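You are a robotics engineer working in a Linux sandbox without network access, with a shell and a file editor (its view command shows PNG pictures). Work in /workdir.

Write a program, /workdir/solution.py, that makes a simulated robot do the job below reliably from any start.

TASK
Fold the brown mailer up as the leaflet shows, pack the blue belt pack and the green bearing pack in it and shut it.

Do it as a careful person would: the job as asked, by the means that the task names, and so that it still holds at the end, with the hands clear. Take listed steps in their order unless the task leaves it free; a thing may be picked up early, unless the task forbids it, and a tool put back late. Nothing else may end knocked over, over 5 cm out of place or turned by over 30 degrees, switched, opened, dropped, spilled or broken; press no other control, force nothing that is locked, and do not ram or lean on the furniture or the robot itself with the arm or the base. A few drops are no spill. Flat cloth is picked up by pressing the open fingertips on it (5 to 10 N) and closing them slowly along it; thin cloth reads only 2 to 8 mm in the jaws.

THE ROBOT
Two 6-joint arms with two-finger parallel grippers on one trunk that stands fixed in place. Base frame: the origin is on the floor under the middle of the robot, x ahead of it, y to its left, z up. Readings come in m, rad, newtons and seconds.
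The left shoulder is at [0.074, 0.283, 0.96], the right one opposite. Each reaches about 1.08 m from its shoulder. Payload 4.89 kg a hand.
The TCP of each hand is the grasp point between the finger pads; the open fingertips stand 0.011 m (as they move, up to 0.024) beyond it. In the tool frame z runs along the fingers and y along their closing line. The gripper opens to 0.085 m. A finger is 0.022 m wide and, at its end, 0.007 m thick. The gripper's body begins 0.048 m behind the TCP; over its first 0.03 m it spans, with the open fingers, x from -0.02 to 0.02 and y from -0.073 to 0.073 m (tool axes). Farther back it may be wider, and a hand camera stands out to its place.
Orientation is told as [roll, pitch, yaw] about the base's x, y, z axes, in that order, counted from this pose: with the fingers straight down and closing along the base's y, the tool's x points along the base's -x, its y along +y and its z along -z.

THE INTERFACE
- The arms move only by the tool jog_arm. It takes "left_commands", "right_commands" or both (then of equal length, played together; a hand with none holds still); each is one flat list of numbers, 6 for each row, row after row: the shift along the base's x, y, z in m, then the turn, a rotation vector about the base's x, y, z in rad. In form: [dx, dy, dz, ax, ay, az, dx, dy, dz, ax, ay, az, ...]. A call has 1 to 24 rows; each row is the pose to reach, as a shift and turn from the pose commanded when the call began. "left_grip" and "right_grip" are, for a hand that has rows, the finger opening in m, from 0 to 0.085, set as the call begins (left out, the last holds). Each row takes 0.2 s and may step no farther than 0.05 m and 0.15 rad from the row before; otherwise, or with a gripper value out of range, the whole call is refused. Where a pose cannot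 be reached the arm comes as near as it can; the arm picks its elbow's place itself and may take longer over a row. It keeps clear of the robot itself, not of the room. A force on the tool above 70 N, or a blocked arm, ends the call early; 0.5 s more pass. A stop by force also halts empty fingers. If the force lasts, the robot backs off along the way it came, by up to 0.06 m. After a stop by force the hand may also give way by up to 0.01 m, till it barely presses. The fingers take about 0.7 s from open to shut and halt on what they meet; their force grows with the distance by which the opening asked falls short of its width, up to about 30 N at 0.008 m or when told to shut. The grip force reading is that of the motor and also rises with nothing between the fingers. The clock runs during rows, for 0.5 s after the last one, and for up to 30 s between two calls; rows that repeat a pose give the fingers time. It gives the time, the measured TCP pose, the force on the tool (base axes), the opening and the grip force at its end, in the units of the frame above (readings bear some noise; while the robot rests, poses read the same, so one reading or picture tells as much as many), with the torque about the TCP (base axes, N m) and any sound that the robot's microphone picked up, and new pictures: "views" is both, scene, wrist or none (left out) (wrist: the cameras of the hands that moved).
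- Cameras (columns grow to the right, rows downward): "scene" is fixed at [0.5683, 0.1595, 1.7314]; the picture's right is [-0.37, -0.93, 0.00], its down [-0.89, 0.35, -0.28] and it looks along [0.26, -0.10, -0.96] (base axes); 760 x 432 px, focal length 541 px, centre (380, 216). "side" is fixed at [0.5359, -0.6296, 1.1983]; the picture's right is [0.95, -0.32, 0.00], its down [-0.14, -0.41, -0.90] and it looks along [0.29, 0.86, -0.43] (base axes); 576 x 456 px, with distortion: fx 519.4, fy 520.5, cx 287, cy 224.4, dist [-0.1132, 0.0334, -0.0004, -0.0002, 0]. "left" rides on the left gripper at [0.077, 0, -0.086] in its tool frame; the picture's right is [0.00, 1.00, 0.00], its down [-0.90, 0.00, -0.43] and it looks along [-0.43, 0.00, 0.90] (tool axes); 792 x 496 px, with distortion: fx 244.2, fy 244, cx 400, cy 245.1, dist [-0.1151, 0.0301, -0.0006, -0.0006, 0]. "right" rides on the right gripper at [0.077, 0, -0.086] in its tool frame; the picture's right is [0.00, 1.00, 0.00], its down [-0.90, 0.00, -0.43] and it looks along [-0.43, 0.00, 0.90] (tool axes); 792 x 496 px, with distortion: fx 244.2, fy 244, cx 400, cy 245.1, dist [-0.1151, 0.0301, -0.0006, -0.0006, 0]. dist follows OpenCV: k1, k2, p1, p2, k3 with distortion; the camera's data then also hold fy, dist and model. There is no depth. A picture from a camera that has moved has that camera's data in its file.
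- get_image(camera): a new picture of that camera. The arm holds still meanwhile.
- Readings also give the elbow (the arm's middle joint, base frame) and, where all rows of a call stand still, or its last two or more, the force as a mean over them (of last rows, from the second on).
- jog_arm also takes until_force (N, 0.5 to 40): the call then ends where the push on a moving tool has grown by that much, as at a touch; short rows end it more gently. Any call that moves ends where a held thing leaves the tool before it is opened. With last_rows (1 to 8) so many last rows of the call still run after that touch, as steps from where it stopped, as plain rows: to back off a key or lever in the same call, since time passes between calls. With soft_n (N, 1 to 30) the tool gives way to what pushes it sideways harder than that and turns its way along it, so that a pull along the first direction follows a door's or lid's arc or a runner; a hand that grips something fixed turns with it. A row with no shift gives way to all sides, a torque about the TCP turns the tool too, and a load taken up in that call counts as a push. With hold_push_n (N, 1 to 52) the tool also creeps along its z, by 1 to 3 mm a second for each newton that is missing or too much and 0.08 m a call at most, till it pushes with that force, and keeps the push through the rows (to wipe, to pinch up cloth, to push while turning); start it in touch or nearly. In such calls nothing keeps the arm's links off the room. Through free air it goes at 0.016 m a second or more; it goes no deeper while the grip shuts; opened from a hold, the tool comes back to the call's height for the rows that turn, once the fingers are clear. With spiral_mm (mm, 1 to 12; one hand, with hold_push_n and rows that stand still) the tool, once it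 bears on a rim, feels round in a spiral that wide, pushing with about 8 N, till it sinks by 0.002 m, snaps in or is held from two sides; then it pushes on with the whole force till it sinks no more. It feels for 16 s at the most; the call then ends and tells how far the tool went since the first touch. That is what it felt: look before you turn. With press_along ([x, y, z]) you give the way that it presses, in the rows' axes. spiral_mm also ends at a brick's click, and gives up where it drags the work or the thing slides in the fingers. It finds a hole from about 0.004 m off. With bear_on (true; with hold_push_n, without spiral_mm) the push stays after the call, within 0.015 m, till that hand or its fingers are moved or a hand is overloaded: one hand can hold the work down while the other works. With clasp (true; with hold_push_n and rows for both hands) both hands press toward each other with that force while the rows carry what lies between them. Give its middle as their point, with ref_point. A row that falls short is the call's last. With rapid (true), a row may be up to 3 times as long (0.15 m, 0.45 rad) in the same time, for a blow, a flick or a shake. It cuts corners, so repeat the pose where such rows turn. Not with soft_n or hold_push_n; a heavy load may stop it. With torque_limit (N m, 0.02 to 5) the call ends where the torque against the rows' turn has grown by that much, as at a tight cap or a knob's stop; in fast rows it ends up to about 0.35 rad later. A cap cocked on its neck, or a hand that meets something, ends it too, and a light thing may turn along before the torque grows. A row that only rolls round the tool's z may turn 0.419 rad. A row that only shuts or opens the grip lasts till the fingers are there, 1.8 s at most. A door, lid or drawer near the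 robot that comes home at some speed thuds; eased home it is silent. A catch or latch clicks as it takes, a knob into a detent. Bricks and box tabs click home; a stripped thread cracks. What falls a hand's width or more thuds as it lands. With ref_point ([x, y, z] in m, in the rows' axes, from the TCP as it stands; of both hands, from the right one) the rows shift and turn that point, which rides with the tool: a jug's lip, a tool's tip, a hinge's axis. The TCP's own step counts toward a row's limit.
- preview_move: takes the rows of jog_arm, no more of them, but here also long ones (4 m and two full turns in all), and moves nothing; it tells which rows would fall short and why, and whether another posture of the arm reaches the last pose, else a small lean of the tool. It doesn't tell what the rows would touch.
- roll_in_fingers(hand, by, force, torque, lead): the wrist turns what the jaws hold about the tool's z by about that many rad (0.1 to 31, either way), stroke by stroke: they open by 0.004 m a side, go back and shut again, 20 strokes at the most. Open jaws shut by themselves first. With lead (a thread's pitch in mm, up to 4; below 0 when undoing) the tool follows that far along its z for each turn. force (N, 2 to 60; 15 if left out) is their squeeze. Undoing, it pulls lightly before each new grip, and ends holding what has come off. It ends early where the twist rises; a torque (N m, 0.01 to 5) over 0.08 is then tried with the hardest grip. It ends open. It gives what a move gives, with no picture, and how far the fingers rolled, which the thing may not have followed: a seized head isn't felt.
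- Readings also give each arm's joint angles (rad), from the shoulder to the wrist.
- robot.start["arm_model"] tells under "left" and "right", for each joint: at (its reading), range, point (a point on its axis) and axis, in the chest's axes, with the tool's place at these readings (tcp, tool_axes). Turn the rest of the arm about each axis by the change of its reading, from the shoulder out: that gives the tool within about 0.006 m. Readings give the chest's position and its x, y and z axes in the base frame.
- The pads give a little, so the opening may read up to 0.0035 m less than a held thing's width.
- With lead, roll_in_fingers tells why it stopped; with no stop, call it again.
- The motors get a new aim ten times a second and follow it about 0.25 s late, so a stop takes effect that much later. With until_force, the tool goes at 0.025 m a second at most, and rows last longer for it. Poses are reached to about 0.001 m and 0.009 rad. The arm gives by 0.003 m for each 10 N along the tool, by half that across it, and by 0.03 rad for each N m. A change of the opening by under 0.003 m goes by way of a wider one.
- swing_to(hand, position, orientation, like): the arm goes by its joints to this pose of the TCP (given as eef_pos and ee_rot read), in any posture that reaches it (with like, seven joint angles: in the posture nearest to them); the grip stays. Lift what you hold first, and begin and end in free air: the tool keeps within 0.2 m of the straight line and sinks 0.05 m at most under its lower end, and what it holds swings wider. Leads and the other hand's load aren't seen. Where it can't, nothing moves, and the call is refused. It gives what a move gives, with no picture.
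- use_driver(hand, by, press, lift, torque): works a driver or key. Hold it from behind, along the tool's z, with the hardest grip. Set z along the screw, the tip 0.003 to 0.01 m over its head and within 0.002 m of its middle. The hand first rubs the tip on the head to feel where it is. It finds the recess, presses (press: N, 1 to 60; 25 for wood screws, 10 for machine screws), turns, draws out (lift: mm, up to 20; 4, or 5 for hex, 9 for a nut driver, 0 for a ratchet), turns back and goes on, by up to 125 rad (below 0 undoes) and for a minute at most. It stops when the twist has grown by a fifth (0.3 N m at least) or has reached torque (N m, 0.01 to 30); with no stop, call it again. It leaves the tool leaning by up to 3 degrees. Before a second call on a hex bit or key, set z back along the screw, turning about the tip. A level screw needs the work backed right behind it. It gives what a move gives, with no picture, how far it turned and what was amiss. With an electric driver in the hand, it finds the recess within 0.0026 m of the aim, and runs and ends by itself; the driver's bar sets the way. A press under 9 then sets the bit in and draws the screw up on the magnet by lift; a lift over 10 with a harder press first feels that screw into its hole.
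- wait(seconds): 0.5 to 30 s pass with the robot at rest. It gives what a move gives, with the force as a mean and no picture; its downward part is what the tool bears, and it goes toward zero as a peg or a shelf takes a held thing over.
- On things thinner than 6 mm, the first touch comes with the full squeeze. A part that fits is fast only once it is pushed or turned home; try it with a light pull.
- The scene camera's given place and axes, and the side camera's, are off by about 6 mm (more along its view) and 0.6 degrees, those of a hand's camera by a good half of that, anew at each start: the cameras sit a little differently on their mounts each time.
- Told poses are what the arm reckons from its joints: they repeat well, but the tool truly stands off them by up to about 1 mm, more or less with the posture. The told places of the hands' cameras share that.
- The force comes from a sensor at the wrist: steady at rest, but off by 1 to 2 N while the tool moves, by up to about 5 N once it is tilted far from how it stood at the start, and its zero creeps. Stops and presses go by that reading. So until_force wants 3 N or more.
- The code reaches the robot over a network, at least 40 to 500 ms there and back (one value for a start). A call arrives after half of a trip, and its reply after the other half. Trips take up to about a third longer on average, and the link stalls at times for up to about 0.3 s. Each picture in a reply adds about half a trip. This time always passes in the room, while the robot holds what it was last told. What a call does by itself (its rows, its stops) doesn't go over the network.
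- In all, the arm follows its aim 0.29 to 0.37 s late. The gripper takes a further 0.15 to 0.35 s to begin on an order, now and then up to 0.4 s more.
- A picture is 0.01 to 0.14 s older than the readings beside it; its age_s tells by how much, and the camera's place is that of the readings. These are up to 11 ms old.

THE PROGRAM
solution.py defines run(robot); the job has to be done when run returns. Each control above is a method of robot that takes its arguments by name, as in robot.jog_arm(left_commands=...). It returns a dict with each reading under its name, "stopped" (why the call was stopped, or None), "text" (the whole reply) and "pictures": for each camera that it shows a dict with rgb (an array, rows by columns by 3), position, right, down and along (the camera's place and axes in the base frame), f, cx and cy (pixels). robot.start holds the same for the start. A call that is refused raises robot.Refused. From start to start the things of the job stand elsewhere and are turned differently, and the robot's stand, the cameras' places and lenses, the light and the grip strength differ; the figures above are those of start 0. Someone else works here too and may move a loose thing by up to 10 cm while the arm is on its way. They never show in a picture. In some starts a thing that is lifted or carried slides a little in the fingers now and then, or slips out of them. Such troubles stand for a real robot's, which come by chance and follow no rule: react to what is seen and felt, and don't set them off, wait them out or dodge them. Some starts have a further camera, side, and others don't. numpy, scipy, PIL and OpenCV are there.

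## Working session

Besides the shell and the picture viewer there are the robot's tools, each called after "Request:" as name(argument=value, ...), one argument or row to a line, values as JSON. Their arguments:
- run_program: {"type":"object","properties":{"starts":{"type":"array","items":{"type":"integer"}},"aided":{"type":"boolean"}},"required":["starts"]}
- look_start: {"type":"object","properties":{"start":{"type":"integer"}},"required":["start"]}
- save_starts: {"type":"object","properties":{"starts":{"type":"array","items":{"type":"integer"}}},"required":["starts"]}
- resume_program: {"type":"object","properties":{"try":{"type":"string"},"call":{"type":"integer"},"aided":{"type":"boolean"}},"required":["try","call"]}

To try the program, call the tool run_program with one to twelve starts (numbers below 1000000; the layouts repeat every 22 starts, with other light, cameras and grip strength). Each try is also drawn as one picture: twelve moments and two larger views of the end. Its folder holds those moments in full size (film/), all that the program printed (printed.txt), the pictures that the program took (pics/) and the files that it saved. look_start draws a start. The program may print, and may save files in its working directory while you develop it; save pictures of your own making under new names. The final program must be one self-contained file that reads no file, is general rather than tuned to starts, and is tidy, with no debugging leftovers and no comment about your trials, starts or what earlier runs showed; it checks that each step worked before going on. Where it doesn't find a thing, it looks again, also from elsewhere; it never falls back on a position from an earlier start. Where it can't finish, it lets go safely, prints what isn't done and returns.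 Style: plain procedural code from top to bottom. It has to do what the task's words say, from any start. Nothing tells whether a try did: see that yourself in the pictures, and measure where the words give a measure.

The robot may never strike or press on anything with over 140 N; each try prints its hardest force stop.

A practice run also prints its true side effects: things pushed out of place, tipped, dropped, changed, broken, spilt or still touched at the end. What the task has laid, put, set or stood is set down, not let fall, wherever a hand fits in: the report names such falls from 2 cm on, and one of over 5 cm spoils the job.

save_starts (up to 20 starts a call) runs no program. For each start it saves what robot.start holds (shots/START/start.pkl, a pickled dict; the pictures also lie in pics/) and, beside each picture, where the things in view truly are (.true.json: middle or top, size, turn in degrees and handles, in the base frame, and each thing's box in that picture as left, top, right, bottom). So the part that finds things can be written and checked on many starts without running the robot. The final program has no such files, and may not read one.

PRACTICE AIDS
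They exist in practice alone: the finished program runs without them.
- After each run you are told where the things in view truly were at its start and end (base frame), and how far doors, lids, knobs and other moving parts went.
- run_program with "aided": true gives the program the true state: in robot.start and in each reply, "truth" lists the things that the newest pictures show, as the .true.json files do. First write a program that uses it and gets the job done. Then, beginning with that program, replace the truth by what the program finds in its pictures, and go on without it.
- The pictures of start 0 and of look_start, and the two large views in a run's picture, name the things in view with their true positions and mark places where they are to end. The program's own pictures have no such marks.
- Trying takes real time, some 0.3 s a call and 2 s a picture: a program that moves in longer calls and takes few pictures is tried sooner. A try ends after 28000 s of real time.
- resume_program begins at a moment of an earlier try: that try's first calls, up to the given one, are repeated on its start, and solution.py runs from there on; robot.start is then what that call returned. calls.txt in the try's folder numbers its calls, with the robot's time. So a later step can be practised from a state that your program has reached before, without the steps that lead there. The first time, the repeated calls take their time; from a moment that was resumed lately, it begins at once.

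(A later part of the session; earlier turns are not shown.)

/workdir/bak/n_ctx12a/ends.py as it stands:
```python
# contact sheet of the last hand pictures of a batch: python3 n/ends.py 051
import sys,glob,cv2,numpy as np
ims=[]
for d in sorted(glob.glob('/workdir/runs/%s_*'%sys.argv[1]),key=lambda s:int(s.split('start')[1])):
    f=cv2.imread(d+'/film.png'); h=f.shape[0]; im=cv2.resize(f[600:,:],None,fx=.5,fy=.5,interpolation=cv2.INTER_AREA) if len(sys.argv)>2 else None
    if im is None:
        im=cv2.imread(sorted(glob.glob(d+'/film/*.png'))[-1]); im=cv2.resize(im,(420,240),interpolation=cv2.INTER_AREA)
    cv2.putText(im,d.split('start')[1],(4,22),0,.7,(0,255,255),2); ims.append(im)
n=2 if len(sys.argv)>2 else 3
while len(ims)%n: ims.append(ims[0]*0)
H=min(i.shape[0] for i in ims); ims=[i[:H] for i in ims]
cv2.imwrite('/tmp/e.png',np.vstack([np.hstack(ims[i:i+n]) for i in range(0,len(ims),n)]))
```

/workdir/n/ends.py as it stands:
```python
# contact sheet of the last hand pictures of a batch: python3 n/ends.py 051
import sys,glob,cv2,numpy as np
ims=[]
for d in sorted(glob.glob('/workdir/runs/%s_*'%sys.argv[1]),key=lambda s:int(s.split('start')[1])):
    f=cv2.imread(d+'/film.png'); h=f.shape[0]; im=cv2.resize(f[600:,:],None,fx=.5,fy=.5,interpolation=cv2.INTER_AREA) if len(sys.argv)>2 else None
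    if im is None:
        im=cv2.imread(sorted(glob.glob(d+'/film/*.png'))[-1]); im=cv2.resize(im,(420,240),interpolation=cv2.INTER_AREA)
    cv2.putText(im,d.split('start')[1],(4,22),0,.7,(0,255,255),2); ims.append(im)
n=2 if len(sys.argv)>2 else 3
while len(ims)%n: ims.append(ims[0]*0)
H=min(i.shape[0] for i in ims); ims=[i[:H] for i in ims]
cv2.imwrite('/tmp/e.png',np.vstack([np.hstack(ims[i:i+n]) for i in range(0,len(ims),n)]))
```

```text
truly, at the start (base frame, m): brown mailer middle [0.726, 0.112, 0.741], turned -103.0 degrees; blue belt pack middle [0.964, 0.332, 0.748], turned 106.0 degrees; brown mailer inside top [0.73, 0.111, 0.743], turned -103.0 degrees; green bearing pack middle [1.054, -0.146, 0.748], turned 34.0 degrees; brown mailer right inner wall middle [0.682, -0.069, 0.741], turned to 0.0 degrees (shut 90.0, open 0.0); brown mailer right wall top middle [0.69, -0.038, 0.741], turned to 0.0 degrees (shut 90.0, open 0.0); brown mailer right outer wall middle [0.697, -0.007, 0.741], turned to -0.0 degrees (shut 90.0, open 0.0); brown mailer right front ear middle [0.617, 0.02, 0.741], turned to -0.0 degrees (shut 90.0, open 0.0); green cloth middle [0.738, -0.399, 0.755], its own corners [[0.784, -0.355, 0.741], [0.672, -0.386, 0.741], [0.655, -0.457, 0.741], [0.863, -0.426, 0.741]], 30% lying open; brown mailer right back ear middle [0.781, -0.019, 0.741], turned to 0.0 degrees (shut 90.0, open 0.0); purple dusting nozzle middle [0.902, -0.305, 0.779], turned -90.0 degrees; brown mailer right lid wing middle [0.867, -0.028, 0.741], turned to 0.0 degrees (shut 90.0, open 0.0); white narrow nozzle middle [0.902, -0.395, 0.782], turned -90.0 degrees; brown mailer front wall middle [0.643, 0.132, 0.741], turned to 0.0 degrees (shut 90.0, open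 0.0); brown mailer back wall middle [0.809, 0.092, 0.741], turned to -0.0 degrees (shut 90.0, open 0.0); black slim nozzle middle [0.997, -0.305, 0.815], turned -90.0 degrees
truly, at the end (base frame, m): brown mailer middle [0.676, 0.087, 0.741], turned -87.0 degrees; blue belt pack middle [0.705, 0.088, 0.751], turned 93.0 degrees; brown mailer inside top [0.68, 0.087, 0.743], turned -87.0 degrees; green bearing pack middle [0.658, 0.088, 0.751], turned 92.0 degrees; brown mailer right wall top middle [0.681, -0.003, 0.799], turned to 92.2 degrees (shut 90.0, open 0.0); brown mailer left wall top middle [0.672, 0.177, 0.799], turned to 92.2 degrees (shut 90.0, open 0.0); brown mailer right outer wall middle [0.681, -0.007, 0.771], turned to 89.5 degrees (shut 90.0, open 0.0); brown mailer left outer wall middle [0.672, 0.18, 0.771], turned to 89.5 degrees (shut 90.0, open 0.0); brown mailer right lid wing middle [0.68, 0.005, 0.776], turned to 89.0 degrees (shut 90.0, open 0.0); brown mailer right inner wall middle [0.68, 0.0, 0.771], turned to 87.1 degrees (shut 90.0, open 0.0); brown mailer left lid wing middle [0.673, 0.169, 0.776], turned to 88.9 degrees (shut 90.0, open 0.0); brown mailer right front ear middle [0.647, -0.005, 0.771], turned to 89.5 degrees (shut 90.0, open 0.0); brown mailer left inner wall middle [0.673, 0.173, 0.771], turned to 87.1 degrees (shut 90.0, open 0.0); brown mailer right back ear middle [0.711, -0.002, 0.769], turned to 89.5 degrees (shut 90.0, open 0.0); brown mailer left back ear middle [0.703, 0.178, 0.769], turned to 89.5 degrees (shut 90.0, open 0.0); brown mailer left front ear middle [0.639, 0.175, 0.771], turned to 89.5 degrees (shut 90.0, open 0.0)
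truly, parts that move: brown mailer right inner wall turns from 90 (shut) to 0 (open) degrees: 0 at the start, 0 to 109.2 on the way, 87.1 at the end; brown mailer right wall top turns from 90 (shut) to 0 (open) degrees: 0 at the start, 0 to 98.3 on the way, 92.2 at the end; brown mailer right outer wall turns from 90 (shut) to 0 (open) degrees: -0 at the start, -0 to 90.4 on the way, 89.5 at the end; brown mailer right front ear turns from 90 (shut) to 0 (open) degrees: -0 at the start, -14.7 to 160.4 on the way, 89.5 at the end; brown mailer right back ear turns from 90 (shut) to 0 (open) degrees: 0 at the start, -16.7 to 159.9 on the way, 89.5 at the end; brown mailer right lid wing turns from 90 (shut) to 0 (open) degrees: 0 at the start, 0 to 172 on the way, 89 at the end; brown mailer front wall turns from 90 (shut) to 0 (open) degrees: 0 at the start, -0.9 to 141.1 on the way, 86.3 at the end; brown mailer back wall turns from 90 (shut) to 0 (open) degrees: -0 at the start, -0.5 to 142.7 on the way, 91.3 at the end
The mailer is folded, packed and shut.

start 130: the program ran to its end; ended at 498 s after 241 calls; force stops 0; side effects: none; picture: runs/053_start130/film.png
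truly, at the start (base frame, m): brown mailer middle [0.738, 0.015, 0.741], turned -100.0 degrees; blue belt pack middle [0.929, 0.25, 0.748], turned -125.0 degrees; brown mailer inside top [0.742, 0.014, 0.743], turned -100.0 degrees; green bearing pack middle [0.819, -0.203, 0.748], turned -24.0 degrees; brown mailer left front ear middle [0.675, 0.142, 0.741], turned to -0.0 degrees (shut 90.0, open 0.0); brown mailer left inner wall middle [0.77, 0.198, 0.741], turned to 0.0 degrees (shut 90.0, open 0.0); brown mailer left wall top middle [0.765, 0.167, 0.741], turned to 0.0 degrees (shut 90.0, open 0.0); brown mailer left outer wall middle [0.759, 0.135, 0.741], turned to -0.0 degrees (shut 90.0, open 0.0); green cloth middle [0.738, -0.449, 0.755], its own corners [[0.784, -0.405, 0.741], [0.672, -0.436, 0.741], [0.655, -0.507, 0.741], [0.863, -0.476, 0.741]], 30% lying open; brown mailer right inner wall middle [0.705, -0.169, 0.741], turned to 0.0 degrees (shut 90.0, open 0.0); brown mailer right wall top middle [0.711, -0.138, 0.741], turned to 0.0 degrees (shut 90.0, open 0.0); brown mailer front wall middle [0.654, 0.029, 0.741], turned to 0.0 degrees (shut 90.0, open 0.0); brown mailer right outer wall middle [0.716, -0.106, 0.741], turned to -0.0 degrees (shut 90.0, open 0.0); brown mailer right front ear middle [0.635, -0.084, 0.741], turned to -0.0 degrees (shut 90.0, open 0.0); brown mailer left back ear middle [0.841, 0.113, 0.741], turned to 0.0 degrees (shut 90.0, open 0.0); purple dusting nozzle middle [0.902, -0.355, 0.779], turned -90.0 degrees
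truly, at the end (base frame, m): brown mailer middle [0.673, 0.079, 0.741], turned -90.0 degrees; blue belt pack middle [0.702, 0.08, 0.751], turned -89.0 degrees; brown mailer inside top [0.677, 0.079, 0.743], turned -90.0 degrees; green bearing pack middle [0.651, 0.082, 0.751], turned 91.0 degrees; brown mailer right wall top middle [0.673, -0.011, 0.8], turned to 88.5 degrees (shut 90.0, open 0.0); brown mailer left wall top middle [0.672, 0.169, 0.8], turned to 87.3 degrees (shut 90.0, open 0.0); brown mailer right outer wall middle [0.673, -0.015, 0.771], turned to 89.5 degrees (shut 90.0, open 0.0); brown mailer left outer wall middle [0.672, 0.172, 0.771], turned to 89.5 degrees (shut 90.0, open 0.0); brown mailer left lid wing middle [0.672, 0.161, 0.776], turned to 88.9 degrees (shut 90.0, open 0.0); brown mailer right lid wing middle [0.673, -0.003, 0.776], turned to 90.7 degrees (shut 90.0, open 0.0); brown mailer right front ear middle [0.639, -0.012, 0.772], turned to 89.4 degrees (shut 90.0, open 0.0); brown mailer right inner wall middle [0.673, -0.008, 0.771], turned to 90.8 degrees (shut 90.0, open 0.0); brown mailer left inner wall middle [0.672, 0.165, 0.771], turned to 92.0 degrees (shut 90.0, open 0.0); brown mailer left back ear middle [0.703, 0.169, 0.769], turned to 89.5 degrees (shut 90.0, open 0.0); brown mailer left front ear middle [0.638, 0.169, 0.772], turned to 89.4 degrees (shut 90.0, open 0.0); brown mailer right back ear middle [0.704, -0.011, 0.769], turned to 89.5 degrees (shut 90.0, open 0.0)
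truly, parts that move: brown mailer left front ear turns from 90 (shut) to 0 (open) degrees: -0 at the start, -19.9 to 159.1 on the way, 89.4 at the end; brown mailer left inner wall turns from 90 (shut) to 0 (open) degrees: 0 at the start, 0 to 122 on the way, 92 at the end; brown mailer left wall top turns from 90 (shut) to 0 (open) degrees: 0 at the start, 0 to 90.1 on the way, 87.3 at the end; brown mailer left outer wall turns from 90 (shut) to 0 (open) degrees: -0 at the start, -0 to 90.5 on the way, 89.5 at the end; brown mailer right inner wall turns from 90 (shut) to 0 (open) degrees: 0 at the start, 0 to 109.6 on the way, 90.8 at the end; brown mailer right wall top turns from 90 (shut) to 0 (open) degrees: 0 at the start, 0 to 90.4 on the way, 88.5 at the end; brown mailer front wall turns from 90 (shut) to 0 (open) degrees: 0 at the start, -0.9 to 142.4 on the way, 84.2 at the end; brown mailer right outer wall turns from 90 (shut) to 0 (open) degrees: -0 at the start, -0.2 to 90.4 on the way, 89.5 at the end
The mailer is folded, packed and shut.

start 131: the program ran to its end; ended at 512 s after 250 calls; force stops 0; side effects: none; picture: runs/053_start131/film.png
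truly, at the start (base frame, m): brown mailer middle [0.759, 0.257, 0.741], turned -90.0 degrees; blue belt pack middle [0.952, 0.445, 0.748], turned -14.0 degrees; brown mailer inside top [0.763, 0.257, 0.743], turned -90.0 degrees; green bearing pack middle [0.973, -0.041, 0.748], turned 135.0 degrees; brown mailer left front ear middle [0.676, 0.373, 0.741], turned to -0.0 degrees (shut 90.0, open 0.0); green cloth middle [0.738, -0.349, 0.755], its own corners [[0.784, -0.305, 0.741], [0.672, -0.336, 0.741], [0.655, -0.407, 0.741], [0.863, -0.376, 0.741]], 30% lying open; brown mailer left inner wall middle [0.76, 0.444, 0.741], turned to 0.0 degrees (shut 90.0, open 0.0); brown mailer front wall middle [0.674, 0.258, 0.741], turned to 0.0 degrees (shut 90.0, open 0.0); brown mailer left wall top middle [0.76, 0.412, 0.741], turned to 0.0 degrees (shut 90.0, open 0.0); brown mailer left outer wall middle [0.76, 0.38, 0.741], turned to -0.0 degrees (shut 90.0, open 0.0)
truly, at the end (base frame, m): brown mailer middle [0.68, 0.165, 0.741], turned -86.0 degrees; blue belt pack middle [0.71, 0.167, 0.751], turned -86.0 degrees; brown mailer inside top [0.684, 0.165, 0.743], turned -86.0 degrees; green bearing pack middle [0.657, 0.164, 0.751], turned 94.0 degrees; brown mailer left wall top middle [0.674, 0.255, 0.799], turned to 91.9 degrees (shut 90.0, open 0.0); brown mailer right wall top middle [0.685, 0.075, 0.799], turned to 92.9 degrees (shut 90.0, open 0.0); brown mailer left outer wall middle [0.674, 0.259, 0.771], turned to 89.5 degrees (shut 90.0, open 0.0); brown mailer right outer wall middle [0.686, 0.072, 0.771], turned to 89.5 degrees (shut 90.0, open 0.0); brown mailer left lid wing middle [0.675, 0.247, 0.776], turned to 89.6 degrees (shut 90.0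, open 0.0); brown mailer left inner wall middle [0.674, 0.251, 0.771], turned to 87.4 degrees (shut 90.0, open 0.0); brown mailer right lid wing middle [0.685, 0.084, 0.776], turned to 91.3 degrees (shut 90.0, open 0.0); brown mailer right inner wall middle [0.685, 0.079, 0.771], turned to 86.4 degrees (shut 90.0, open 0.0); brown mailer left back ear middle [0.705, 0.257, 0.769], turned to 89.5 degrees (shut 90.0, open 0.0); brown mailer left front ear middle [0.64, 0.253, 0.771], turned to 89.5 degrees (shut 90.0, open 0.0); brown mailer right front ear middle [0.652, 0.073, 0.771], turned to 89.5 degrees (shut 90.0, open 0.0); brown mailer right back ear middle [0.716, 0.077, 0.769], turned to 89.5 degrees (shut 90.0, open 0.0)
truly, parts that move: brown mailer left front ear turns from 90 (shut) to 0 (open) degrees: -0 at the start, -25.8 to 146.2 on the way, 89.5 at the end; brown mailer left inner wall turns from 90 (shut) to 0 (open) degrees: 0 at the start, 0 to 110.3 on the way, 87.4 at the end; brown mailer front wall turns from 90 (shut) to 0 (open) degrees: 0 at the start, -1.1 to 144.6 on the way, 85.6 at the end; brown mailer left wall top turns from 90 (shut) to 0 (open) degrees: 0 at the start, 0 to 98.4 on the way, 91.9 at the end; brown mailer left outer wall turns from 90 (shut) to 0 (open) degrees: -0 at the start, -0 to 90.4 on the way, 89.5 at the end; brown mailer right front ear turns from 90 (shut) to 0 (open) degrees: -0 at the start, -25.8 to 153.7 on the way, 89.5 at the end; brown mailer right wall top turns from 90 (shut) to 0 (open) degrees: 0 at the start, 0 to 97.8 on the way, 92.9 at the end; brown mailer right inner wall turns from 90 (shut) to 0 (open) degrees: 0 at the start, 0 to 109.4 on the way, 86.4 at the end
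The mailer is folded, packed and shut.

start 132: the program ran to its end; ended at 537 s after 238 calls; force stops 0; side effects: none; picture: runs/053_start132/film.png
truly, at the start (base frame, m): brown mailer middle [0.774, 0.085, 0.741], turned -61.0 degrees; blue belt pack middle [0.754, 0.39, 0.748], turned -80.0 degrees; brown mailer inside top [0.778, 0.087, 0.743], turned -61.0 degrees; green bearing pack middle [0.78, -0.173, 0.748], turned -176.0 degrees; green cloth middle [0.738, -0.399, 0.755], its own corners [[0.784, -0.355, 0.741], [0.672, -0.386, 0.741], [0.655, -0.457, 0.741], [0.863, -0.426, 0.741]], 30% lying open; brown mailer left inner wall middle [0.685, 0.249, 0.741], turned to 0.0 degrees (shut 90.0, open 0.0); brown mailer right front ear middle [0.756, -0.056, 0.741], turned to -0.0 degrees (shut 90.0, open 0.0); brown mailer left wall top middle [0.7, 0.221, 0.741], turned to 0.0 degrees (shut 90.0, open 0.0); purple dusting nozzle middle [0.902, -0.305, 0.779], turned -90.0 degrees; brown mailer left outer wall middle [0.715, 0.193, 0.741], turned to -0.0 degrees (shut 90.0, open 0.0); brown mailer left front ear middle [0.645, 0.146, 0.741], turned to -0.0 degrees (shut 90.0, open 0.0); brown mailer right inner wall middle [0.864, -0.078, 0.741], turned to 0.0 degrees (shut 90.0, open 0.0); brown mailer right wall top middle [0.849, -0.05, 0.741], turned to 0.0 degrees (shut 90.0, open 0.0); brown mailer right outer wall middle [0.833, -0.022, 0.741], turned to -0.0 degrees (shut 90.0, open 0.0); brown mailer front wall middle [0.7, 0.044, 0.741], turned to 0.0 degrees (shut 90.0, open 0.0); white narrow nozzle middle [0.902, -0.395, 0.782], turned -90.0 degrees
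truly, at the end (base frame, m): brown mailer middle [0.674, 0.108, 0.741], turned -89.0 degrees; blue belt pack middle [0.702, 0.112, 0.751], turned -88.0 degrees; brown mailer inside top [0.678, 0.108, 0.743], turned -89.0 degrees; green bearing pack middle [0.654, 0.111, 0.751], turned -88.0 degrees; brown mailer right wall top middle [0.676, 0.017, 0.8], turned to 89.7 degrees (shut 90.0, open 0.0); brown mailer left wall top middle [0.672, 0.198, 0.799], turned to 90.5 degrees (shut 90.0, open 0.0); brown mailer right outer wall middle [0.676, 0.014, 0.771], turned to 89.5 degrees (shut 90.0, open 0.0); brown mailer left outer wall middle [0.672, 0.201, 0.771], turned to 89.5 degrees (shut 90.0, open 0.0); brown mailer right lid wing middle [0.676, 0.026, 0.776], turned to 90.7 degrees (shut 90.0, open 0.0); brown mailer right inner wall middle [0.676, 0.021, 0.771], turned to 89.6 degrees (shut 90.0, open 0.0); brown mailer right front ear middle [0.641, 0.017, 0.772], turned to 89.4 degrees (shut 90.0, open 0.0); brown mailer left lid wing middle [0.672, 0.189, 0.776], turned to 90.8 degrees (shut 90.0, open 0.0); brown mailer left inner wall middle [0.672, 0.194, 0.771], turned to 88.8 degrees (shut 90.0, open 0.0); brown mailer left front ear middle [0.638, 0.197, 0.772], turned to 89.4 degrees (shut 90.0, open 0.0); brown mailer right back ear middle [0.707, 0.018, 0.769], turned to 89.5 degrees (shut 90.0, open 0.0); brown mailer left back ear middle [0.703, 0.198, 0.769], turned to 89.5 degrees (shut 90.0, open 0.0)
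truly, parts that move: brown mailer left inner wall turns from 90 (shut) to 0 (open) degrees: 0 at the start, 0 to 111 on the way, 88.8 at the end; brown mailer right front ear turns from 90 (shut) to 0 (open) degrees: -0 at the start, -18.4 to 157.3 on the way, 89.4 at the end; brown mailer left wall top turns from 90 (shut) to 0 (open) degrees: 0 at the start, 0 to 93.3 on the way, 90.5 at the end; brown mailer left outer wall turns from 90 (shut) to 0 (open) degrees: -0 at the start, -0 to 90.3 on the way, 89.5 at the end; brown mailer left front ear turns from 90 (shut) to 0 (open) degrees: -0 at the start, -18.4 to 158.8 on the way, 89.4 at the end; brown mailer right inner wall turns from 90 (shut) to 0 (open) degrees: 0 at the start, 0 to 109.5 on the way, 89.6 at the end; brown mailer right wall top turns from 90 (shut) to 0 (open) degrees: 0 at the start, 0 to 94.8 on the way, 89.7 at the end; brown mailer right outer wall turns from 90 (shut) to 0 (open) degrees: -0 at the start, -0.8 to 90.4 on the way, 89.5 at the end
The mailer is folded, packed and shut.

start 133: the program ran to its end; ended at 517 s after 235 calls; force stops 0; side effects: none; picture: runs/053_start133/film.png
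truly, at the start (base frame, m): brown mailer middle [0.741, 0.135, 0.741], turned -93.0 degrees; blue belt pack middle [0.956, 0.346, 0.748], turned -83.0 degrees; brown mailer inside top [0.745, 0.135, 0.743], turned -93.0 degrees; green bearing pack middle [0.829, -0.112, 0.748], turned -158.0 degrees; brown mailer left front ear middle [0.664, 0.255, 0.741], turned to -0.0 degrees (shut 90.0, open 0.0); brown mailer left inner wall middle [0.752, 0.322, 0.741], turned to 0.0 degrees (shut 90.0, open 0.0); brown mailer left wall top middle [0.75, 0.29, 0.741], turned to 0.0 degrees (shut 90.0, open 0.0); brown mailer left outer wall middle [0.748, 0.258, 0.741], turned to -0.0 degrees (shut 90.0, open 0.0); brown mailer front wall middle [0.656, 0.14, 0.741], turned to 0.0 degrees (shut 90.0, open 0.0); brown mailer left back ear middle [0.832, 0.245, 0.741], turned to 0.0 degrees (shut 90.0, open 0.0)
truly, at the end (base frame, m): brown mailer middle [0.676, 0.118, 0.741], turned -89.0 degrees; blue belt pack middle [0.706, 0.119, 0.751], turned -89.0 degrees; brown mailer inside top [0.68, 0.118, 0.743], turned -89.0 degrees; green bearing pack middle [0.655, 0.119, 0.751], turned -89.0 degrees; brown mailer right wall top middle [0.678, 0.028, 0.8], turned to 88.8 degrees (shut 90.0, open 0.0); brown mailer left wall top middle [0.674, 0.209, 0.8], turned to 87.8 degrees (shut 90.0, open 0.0); brown mailer right outer wall middle [0.678, 0.025, 0.771], turned to 89.5 degrees (shut 90.0, open 0.0); brown mailer left outer wall middle [0.674, 0.212, 0.771], turned to 89.5 degrees (shut 90.0, open 0.0); brown mailer right lid wing middle [0.678, 0.037, 0.776], turned to 90.8 degrees (shut 90.0, open 0.0); brown mailer left lid wing middle [0.675, 0.2, 0.776],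 turned to 90.2 degrees (shut 90.0, open 0.0); brown mailer right inner wall middle [0.678, 0.032, 0.771], turned to 90.5 degrees (shut 90.0, open 0.0); brown mailer left inner wall middle [0.674, 0.205, 0.771], turned to 91.5 degrees (shut 90.0, open 0.0); brown mailer right front ear middle [0.643, 0.028, 0.772], turned to 89.4 degrees (shut 90.0, open 0.0); brown mailer left front ear middle [0.64, 0.208, 0.772], turned to 89.4 degrees (shut 90.0, open 0.0); brown mailer right back ear middle [0.709, 0.029, 0.769], turned to 89.5 degrees (shut 90.0, open 0.0); brown mailer left back ear middle [0.705, 0.209, 0.769], turned to 89.5 degrees (shut 90.0, open 0.0)
truly, parts that move: brown mailer left front ear turns from 90 (shut) to 0 (open) degrees: -0 at the start, -23.4 to 158.9 on the way, 89.4 at the end; brown mailer left inner wall turns from 90 (shut) to 0 (open) degrees: 0 at the start, 0 to 106.3 on the way, 91.5 at the end; brown mailer left wall top turns from 90 (shut) to 0 (open) degrees: 0 at the start, 0 to 90.5 on the way, 87.8 at the end; brown mailer left outer wall turns from 90 (shut) to 0 (open) degrees: -0 at the start, -0 to 90.4 on the way, 89.5 at the end; brown mailer front wall turns from 90 (shut) to 0 (open) degrees: 0 at the start, -0.8 to 143.6 on the way, 84.2 at the end; brown mailer left back ear turns from 90 (shut) to 0 (open) degrees: 0 at the start, -17 to 159.4 on the way, 89.5 at the end; brown mailer right front ear turns from 90 (shut) to 0 (open) degrees: -0 at the start, -23.4 to 156.4 on the way, 89.4 at the end; brown mailer right wall top turns from 90 (shut) to 0 (open) degrees: 0 at the start, 0 to 91 on the way, 88.8 at the end
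The mailer is folded, packed and shut.

start 134: the program ran to its end; ended at 499 s after 246 calls; force stops 0; side effects: none; picture: runs/053_start134/film.png
truly, at the start (base frame, m): brown mailer middle [0.746, 0.159, 0.741], turned -106.0 degrees; blue belt pack middle [0.927, 0.406, 0.748], turned -30.0 degrees; brown mailer inside top [0.75, 0.158, 0.743], turned -106.0 degrees; green bearing pack middle [0.954, -0.094, 0.748], turned 153.0 degrees; brown mailer left front ear middle [0.696, 0.292, 0.741], turned to -0.0 degrees (shut 90.0, open 0.0); brown mailer left inner wall middle [0.796, 0.338, 0.741], turned to 0.0 degrees (shut 90.0, open 0.0); brown mailer left wall top middle [0.788, 0.308, 0.741], turned to 0.0 degrees (shut 90.0, open 0.0); brown mailer left outer wall middle [0.779, 0.277, 0.741], turned to -0.0 degrees (shut 90.0, open 0.0); brown mailer front wall middle [0.664, 0.182, 0.741], turned to 0.0 degrees (shut 90.0, open 0.0); brown mailer left back ear middle [0.858, 0.246, 0.741], turned to 0.0 degrees (shut 90.0, open 0.0); brown mailer right front ear middle [0.634, 0.071, 0.741], turned to -0.0 degrees (shut 90.0, open 0.0)
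truly, at the end (base frame, m): brown mailer middle [0.678, 0.158, 0.741], turned -89.0 degrees; blue belt pack middle [0.707, 0.159, 0.751], turned -89.0 degrees; brown mailer inside top [0.682, 0.158, 0.743], turned -89.0 degrees; green bearing pack middle [0.655, 0.157, 0.751], turned 91.0 degrees; brown mailer left wall top middle [0.677, 0.248, 0.799], turned to 92.2 degrees (shut 90.0, open 0.0); brown mailer right wall top middle [0.679, 0.068, 0.799], turned to 92.7 degrees (shut 90.0, open 0.0); brown mailer left outer wall middle [0.677, 0.251, 0.771], turned to 89.5 degrees (shut 90.0, open 0.0); brown mailer right outer wall middle [0.679, 0.064, 0.771], turned to 89.5 degrees (shut 90.0, open 0.0); brown mailer left lid wing middle [0.677, 0.24, 0.776], turned to 89.7 degrees (shut 90.0, open 0.0); brown mailer right lid wing middle [0.679, 0.076, 0.776], turned to 90.0 degrees (shut 90.0, open 0.0); brown mailer left inner wall middle [0.677, 0.244, 0.771], turned to 87.1 degrees (shut 90.0, open 0.0); brown mailer right inner wall middle [0.679, 0.071, 0.771], turned to 86.6 degrees (shut 90.0, open 0.0); brown mailer left front ear middle [0.644, 0.248, 0.77], turned to 89.5 degrees (shut 90.0, open 0.0); brown mailer left back ear middle [0.708, 0.248, 0.769], turned to 89.5 degrees (shut 90.0, open 0.0); brown mailer right front ear middle [0.646, 0.067, 0.77], turned to 89.5 degrees (shut 90.0, open 0.0); brown mailer right back ear middle [0.71, 0.068, 0.769], turned to 89.5 degrees (shut 90.0, open 0.0)
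truly, parts that move: brown mailer left front ear turns from 90 (shut) to 0 (open) degrees: -0 at the start, -19.8 to 159.7 on the way, 89.5 at the end; brown mailer left inner wall turns from 90 (shut) to 0 (open) degrees: 0 at the start, 0 to 108.4 on the way, 87.1 at the end; brown mailer left wall top turns from 90 (shut) to 0 (open) degrees: 0 at the start, 0 to 99.5 on the way, 92.2 at the end; brown mailer left outer wall turns from 90 (shut) to 0 (open) degrees: -0 at the start, -0 to 90.4 on the way, 89.5 at the end; brown mailer front wall turns from 90 (shut) to 0 (open) degrees: 0 at the start, -0.9 to 142.2 on the way, 88 at the end; brown mailer left back ear turns from 90 (shut) to 0 (open) degrees: 0 at the start, -15.9 to 160.7 on the way, 89.5 at the end; brown mailer right front ear turns from 90 (shut) to 0 (open) degrees: -0 at the start, -19.8 to 155.6 on the way, 89.5 at the end; brown mailer right wall top turns from 90 (shut) to 0 (open) degrees: 0 at the start, 0 to 99.3 on the way, 92.7 at the end
The mailer is folded, packed and shut.

start 135: the program ran to its end; ended at 519 s after 234 calls; force stops 0; side effects: none; picture: runs/053_start135/film.png
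truly, at the start (base frame, m): brown mailer middle [0.745, 0.05, 0.741], turned -90.0 degrees; blue belt pack middle [0.836, 0.354, 0.748], turned -87.0 degrees; brown mailer inside top [0.749, 0.05, 0.743], turned -90.0 degrees; green bearing pack middle [0.858, -0.163, 0.748], turned -85.0 degrees; brown mailer right inner wall middle [0.746, -0.137, 0.741], turned to 0.0 degrees (shut 90.0, open 0.0); brown mailer right wall top middle [0.746, -0.105, 0.741], turned to 0.0 degrees (shut 90.0, open 0.0); brown mailer left front ear middle [0.661, 0.164, 0.741], turned to -0.0 degrees (shut 90.0, open 0.0); brown mailer right front ear middle [0.661, -0.065, 0.741], turned to -0.0 degrees (shut 90.0, open 0.0); brown mailer right outer wall middle [0.746, -0.073, 0.741], turned to -0.0 degrees (shut 90.0, open 0.0); brown mailer left inner wall middle [0.745, 0.236, 0.741], turned to 0.0 degrees (shut 90.0, open 0.0); brown mailer left wall top middle [0.745, 0.205, 0.741], turned to 0.0 degrees (shut 90.0, open 0.0); brown mailer left outer wall middle [0.745, 0.172, 0.741], turned to -0.0 degrees (shut 90.0, open 0.0); brown mailer right back ear middle [0.83, -0.065, 0.741], turned to 0.0 degrees (shut 90.0, open 0.0); brown mailer front wall middle [0.66, 0.05, 0.741], turned to 0.0 degrees (shut 90.0, open 0.0); purple dusting nozzle middle [0.902, -0.305, 0.779], turned -90.0 degrees; brown mailer left back ear middle [0.829, 0.165, 0.741], turned to 0.0 degrees (shut 90.0, open 0.0)
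truly, at the end (base frame, m): brown mailer middle [0.679, 0.091, 0.741], turned -88.0 degrees; blue belt pack middle [0.708, 0.092, 0.751], turned -87.0 degrees; brown mailer inside top [0.683, 0.091, 0.743], turned -88.0 degrees; green bearing pack middle [0.654, 0.092, 0.751], turned -87.0 degrees; brown mailer right wall top middle [0.683, 0.001, 0.799], turned to 92.6 degrees (shut 90.0, open 0.0); brown mailer left wall top middle [0.676, 0.181, 0.799], turned to 92.4 degrees (shut 90.0, open 0.0); brown mailer right outer wall middle [0.683, -0.002, 0.771], turned to 89.5 degrees (shut 90.0, open 0.0); brown mailer left outer wall middle [0.676, 0.185, 0.771], turned to 89.5 degrees (shut 90.0, open 0.0); brown mailer right lid wing middle [0.683, 0.01, 0.776], turned to 92.1 degrees (shut 90.0, open 0.0); brown mailer right inner wall middle [0.683, 0.005, 0.771], turned to 86.7 degrees (shut 90.0, open 0.0); brown mailer left lid wing middle [0.677, 0.173, 0.776], turned to 90.4 degrees (shut 90.0, open 0.0); brown mailer right front ear middle [0.649, 0.0, 0.771], turned to 89.5 degrees (shut 90.0, open 0.0); brown mailer left inner wall middle [0.676, 0.178, 0.771], turned to 86.9 degrees (shut 90.0, open 0.0); brown mailer right back ear middle [0.714, 0.002, 0.769], turned to 89.5 degrees (shut 90.0, open 0.0); brown mailer left front ear middle [0.643, 0.18, 0.771], turned to 89.5 degrees (shut 90.0, open 0.0); brown mailer left back ear middle [0.707, 0.182, 0.769], turned to 89.5 degrees (shut 90.0, open 0.0)
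truly, parts that move: brown mailer right inner wall turns from 90 (shut) to 0 (open) degrees: 0 at the start, 0 to 110.7 on the way, 86.7 at the end; brown mailer right wall top turns from 90 (shut) to 0 (open) degrees: 0 at the start, 0 to 99 on the way, 92.6 at the end; brown mailer left front ear turns from 90 (shut) to 0 (open) degrees: -0 at the start, -24.6 to 158 on the way, 89.5 at the end; brown mailer right front ear turns from 90 (shut) to 0 (open) degrees: -0 at the start, -24.6 to 155.8 on the way, 89.5 at the end; brown mailer right outer wall turns from 90 (shut) to 0 (open) degrees: -0 at the start, -0.1 to 90.4 on the way, 89.5 at the end; brown mailer left inner wall turns from 90 (shut) to 0 (open) degrees: 0 at the start, 0 to 109.1 on the way, 86.9 at the end; brown mailer left wall top turns from 90 (shut) to 0 (open) degrees: 0 at the start, 0 to 99 on the way, 92.4 at the end; brown mailer left outer wall turns from 90 (shut) to 0 (open) degrees: -0 at the start, -0 to 90.4 on the way, 89.5 at the end
The mailer is folded, packed and shut.
```

```bash
cd /workdir; python3 n/ends.py 053; ls runs/053_start124 runs/053_start124/pics | tail -12; head -5 runs/053_start124/calls.txt | cut -c1-200
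```

```text
225_left.json
225_left.png
226_right.json
226_right.png
261_left.json
261_left.png
262_right.json
262_right.png
278_left.json
278_left.png
279_right.json
279_right.png
1 0.2 s get_image
2 3.3 s jog_arm
3 3.7 s get_image
4 4.3 s get_image
5 8.6 s jog_arm
```

View /tmp/e.png

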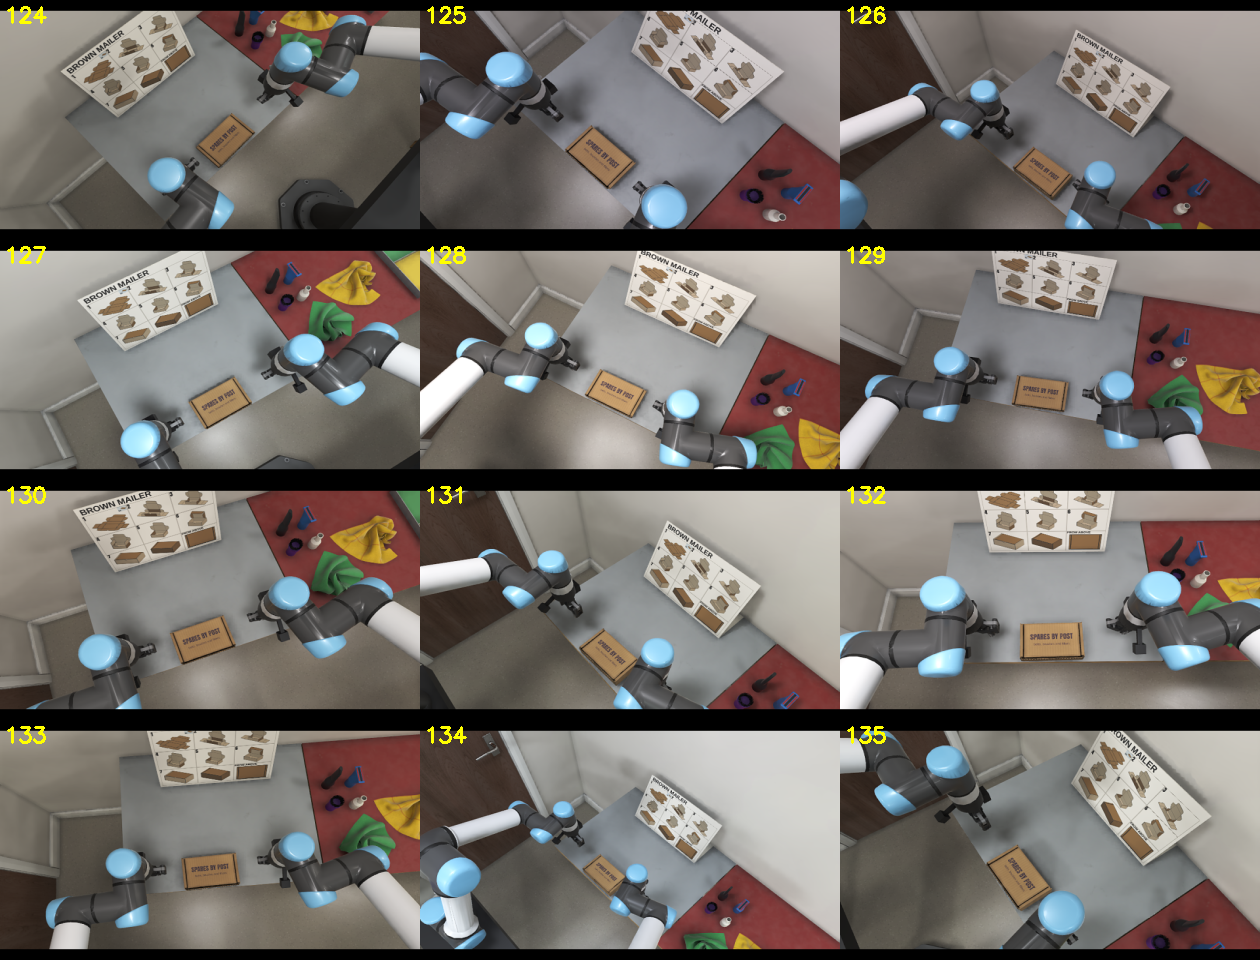

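```bash
cd /workdir; cat > n/close.py <<'E'
# close-ups of the shut box from the last hand pictures of a batch: python3 n/close.py 053
import sys,glob,cv2,numpy as np
ims=[]
for d in sorted(glob.glob('/workdir/runs/%s_*'%sys.argv[1]),key=lambda s:int(s.split('start')[1])):
    l=cv2.imread(sorted(glob.glob(d+'/pics/*_left.png'))[-1])[120:320,20:340]; r=cv2.imread(sorted(glob.glob(d+'/pics/*_right.png'))[-1])[120:320,460:780]
    im=np.hstack([r,l]); cv2.putText(im,d.split('start')[1],(4,22),0,.7,(0,255,255),2); ims.append(im)
if len(ims)%2: ims.append(ims[0]*0)
cv2.imwrite('/tmp/c.png',np.vstack([np.hstack(ims[i:i+2]) for i in range(0,len(ims),2)]))
E
python3 n/close.py 053
```

```text
(no output)
```

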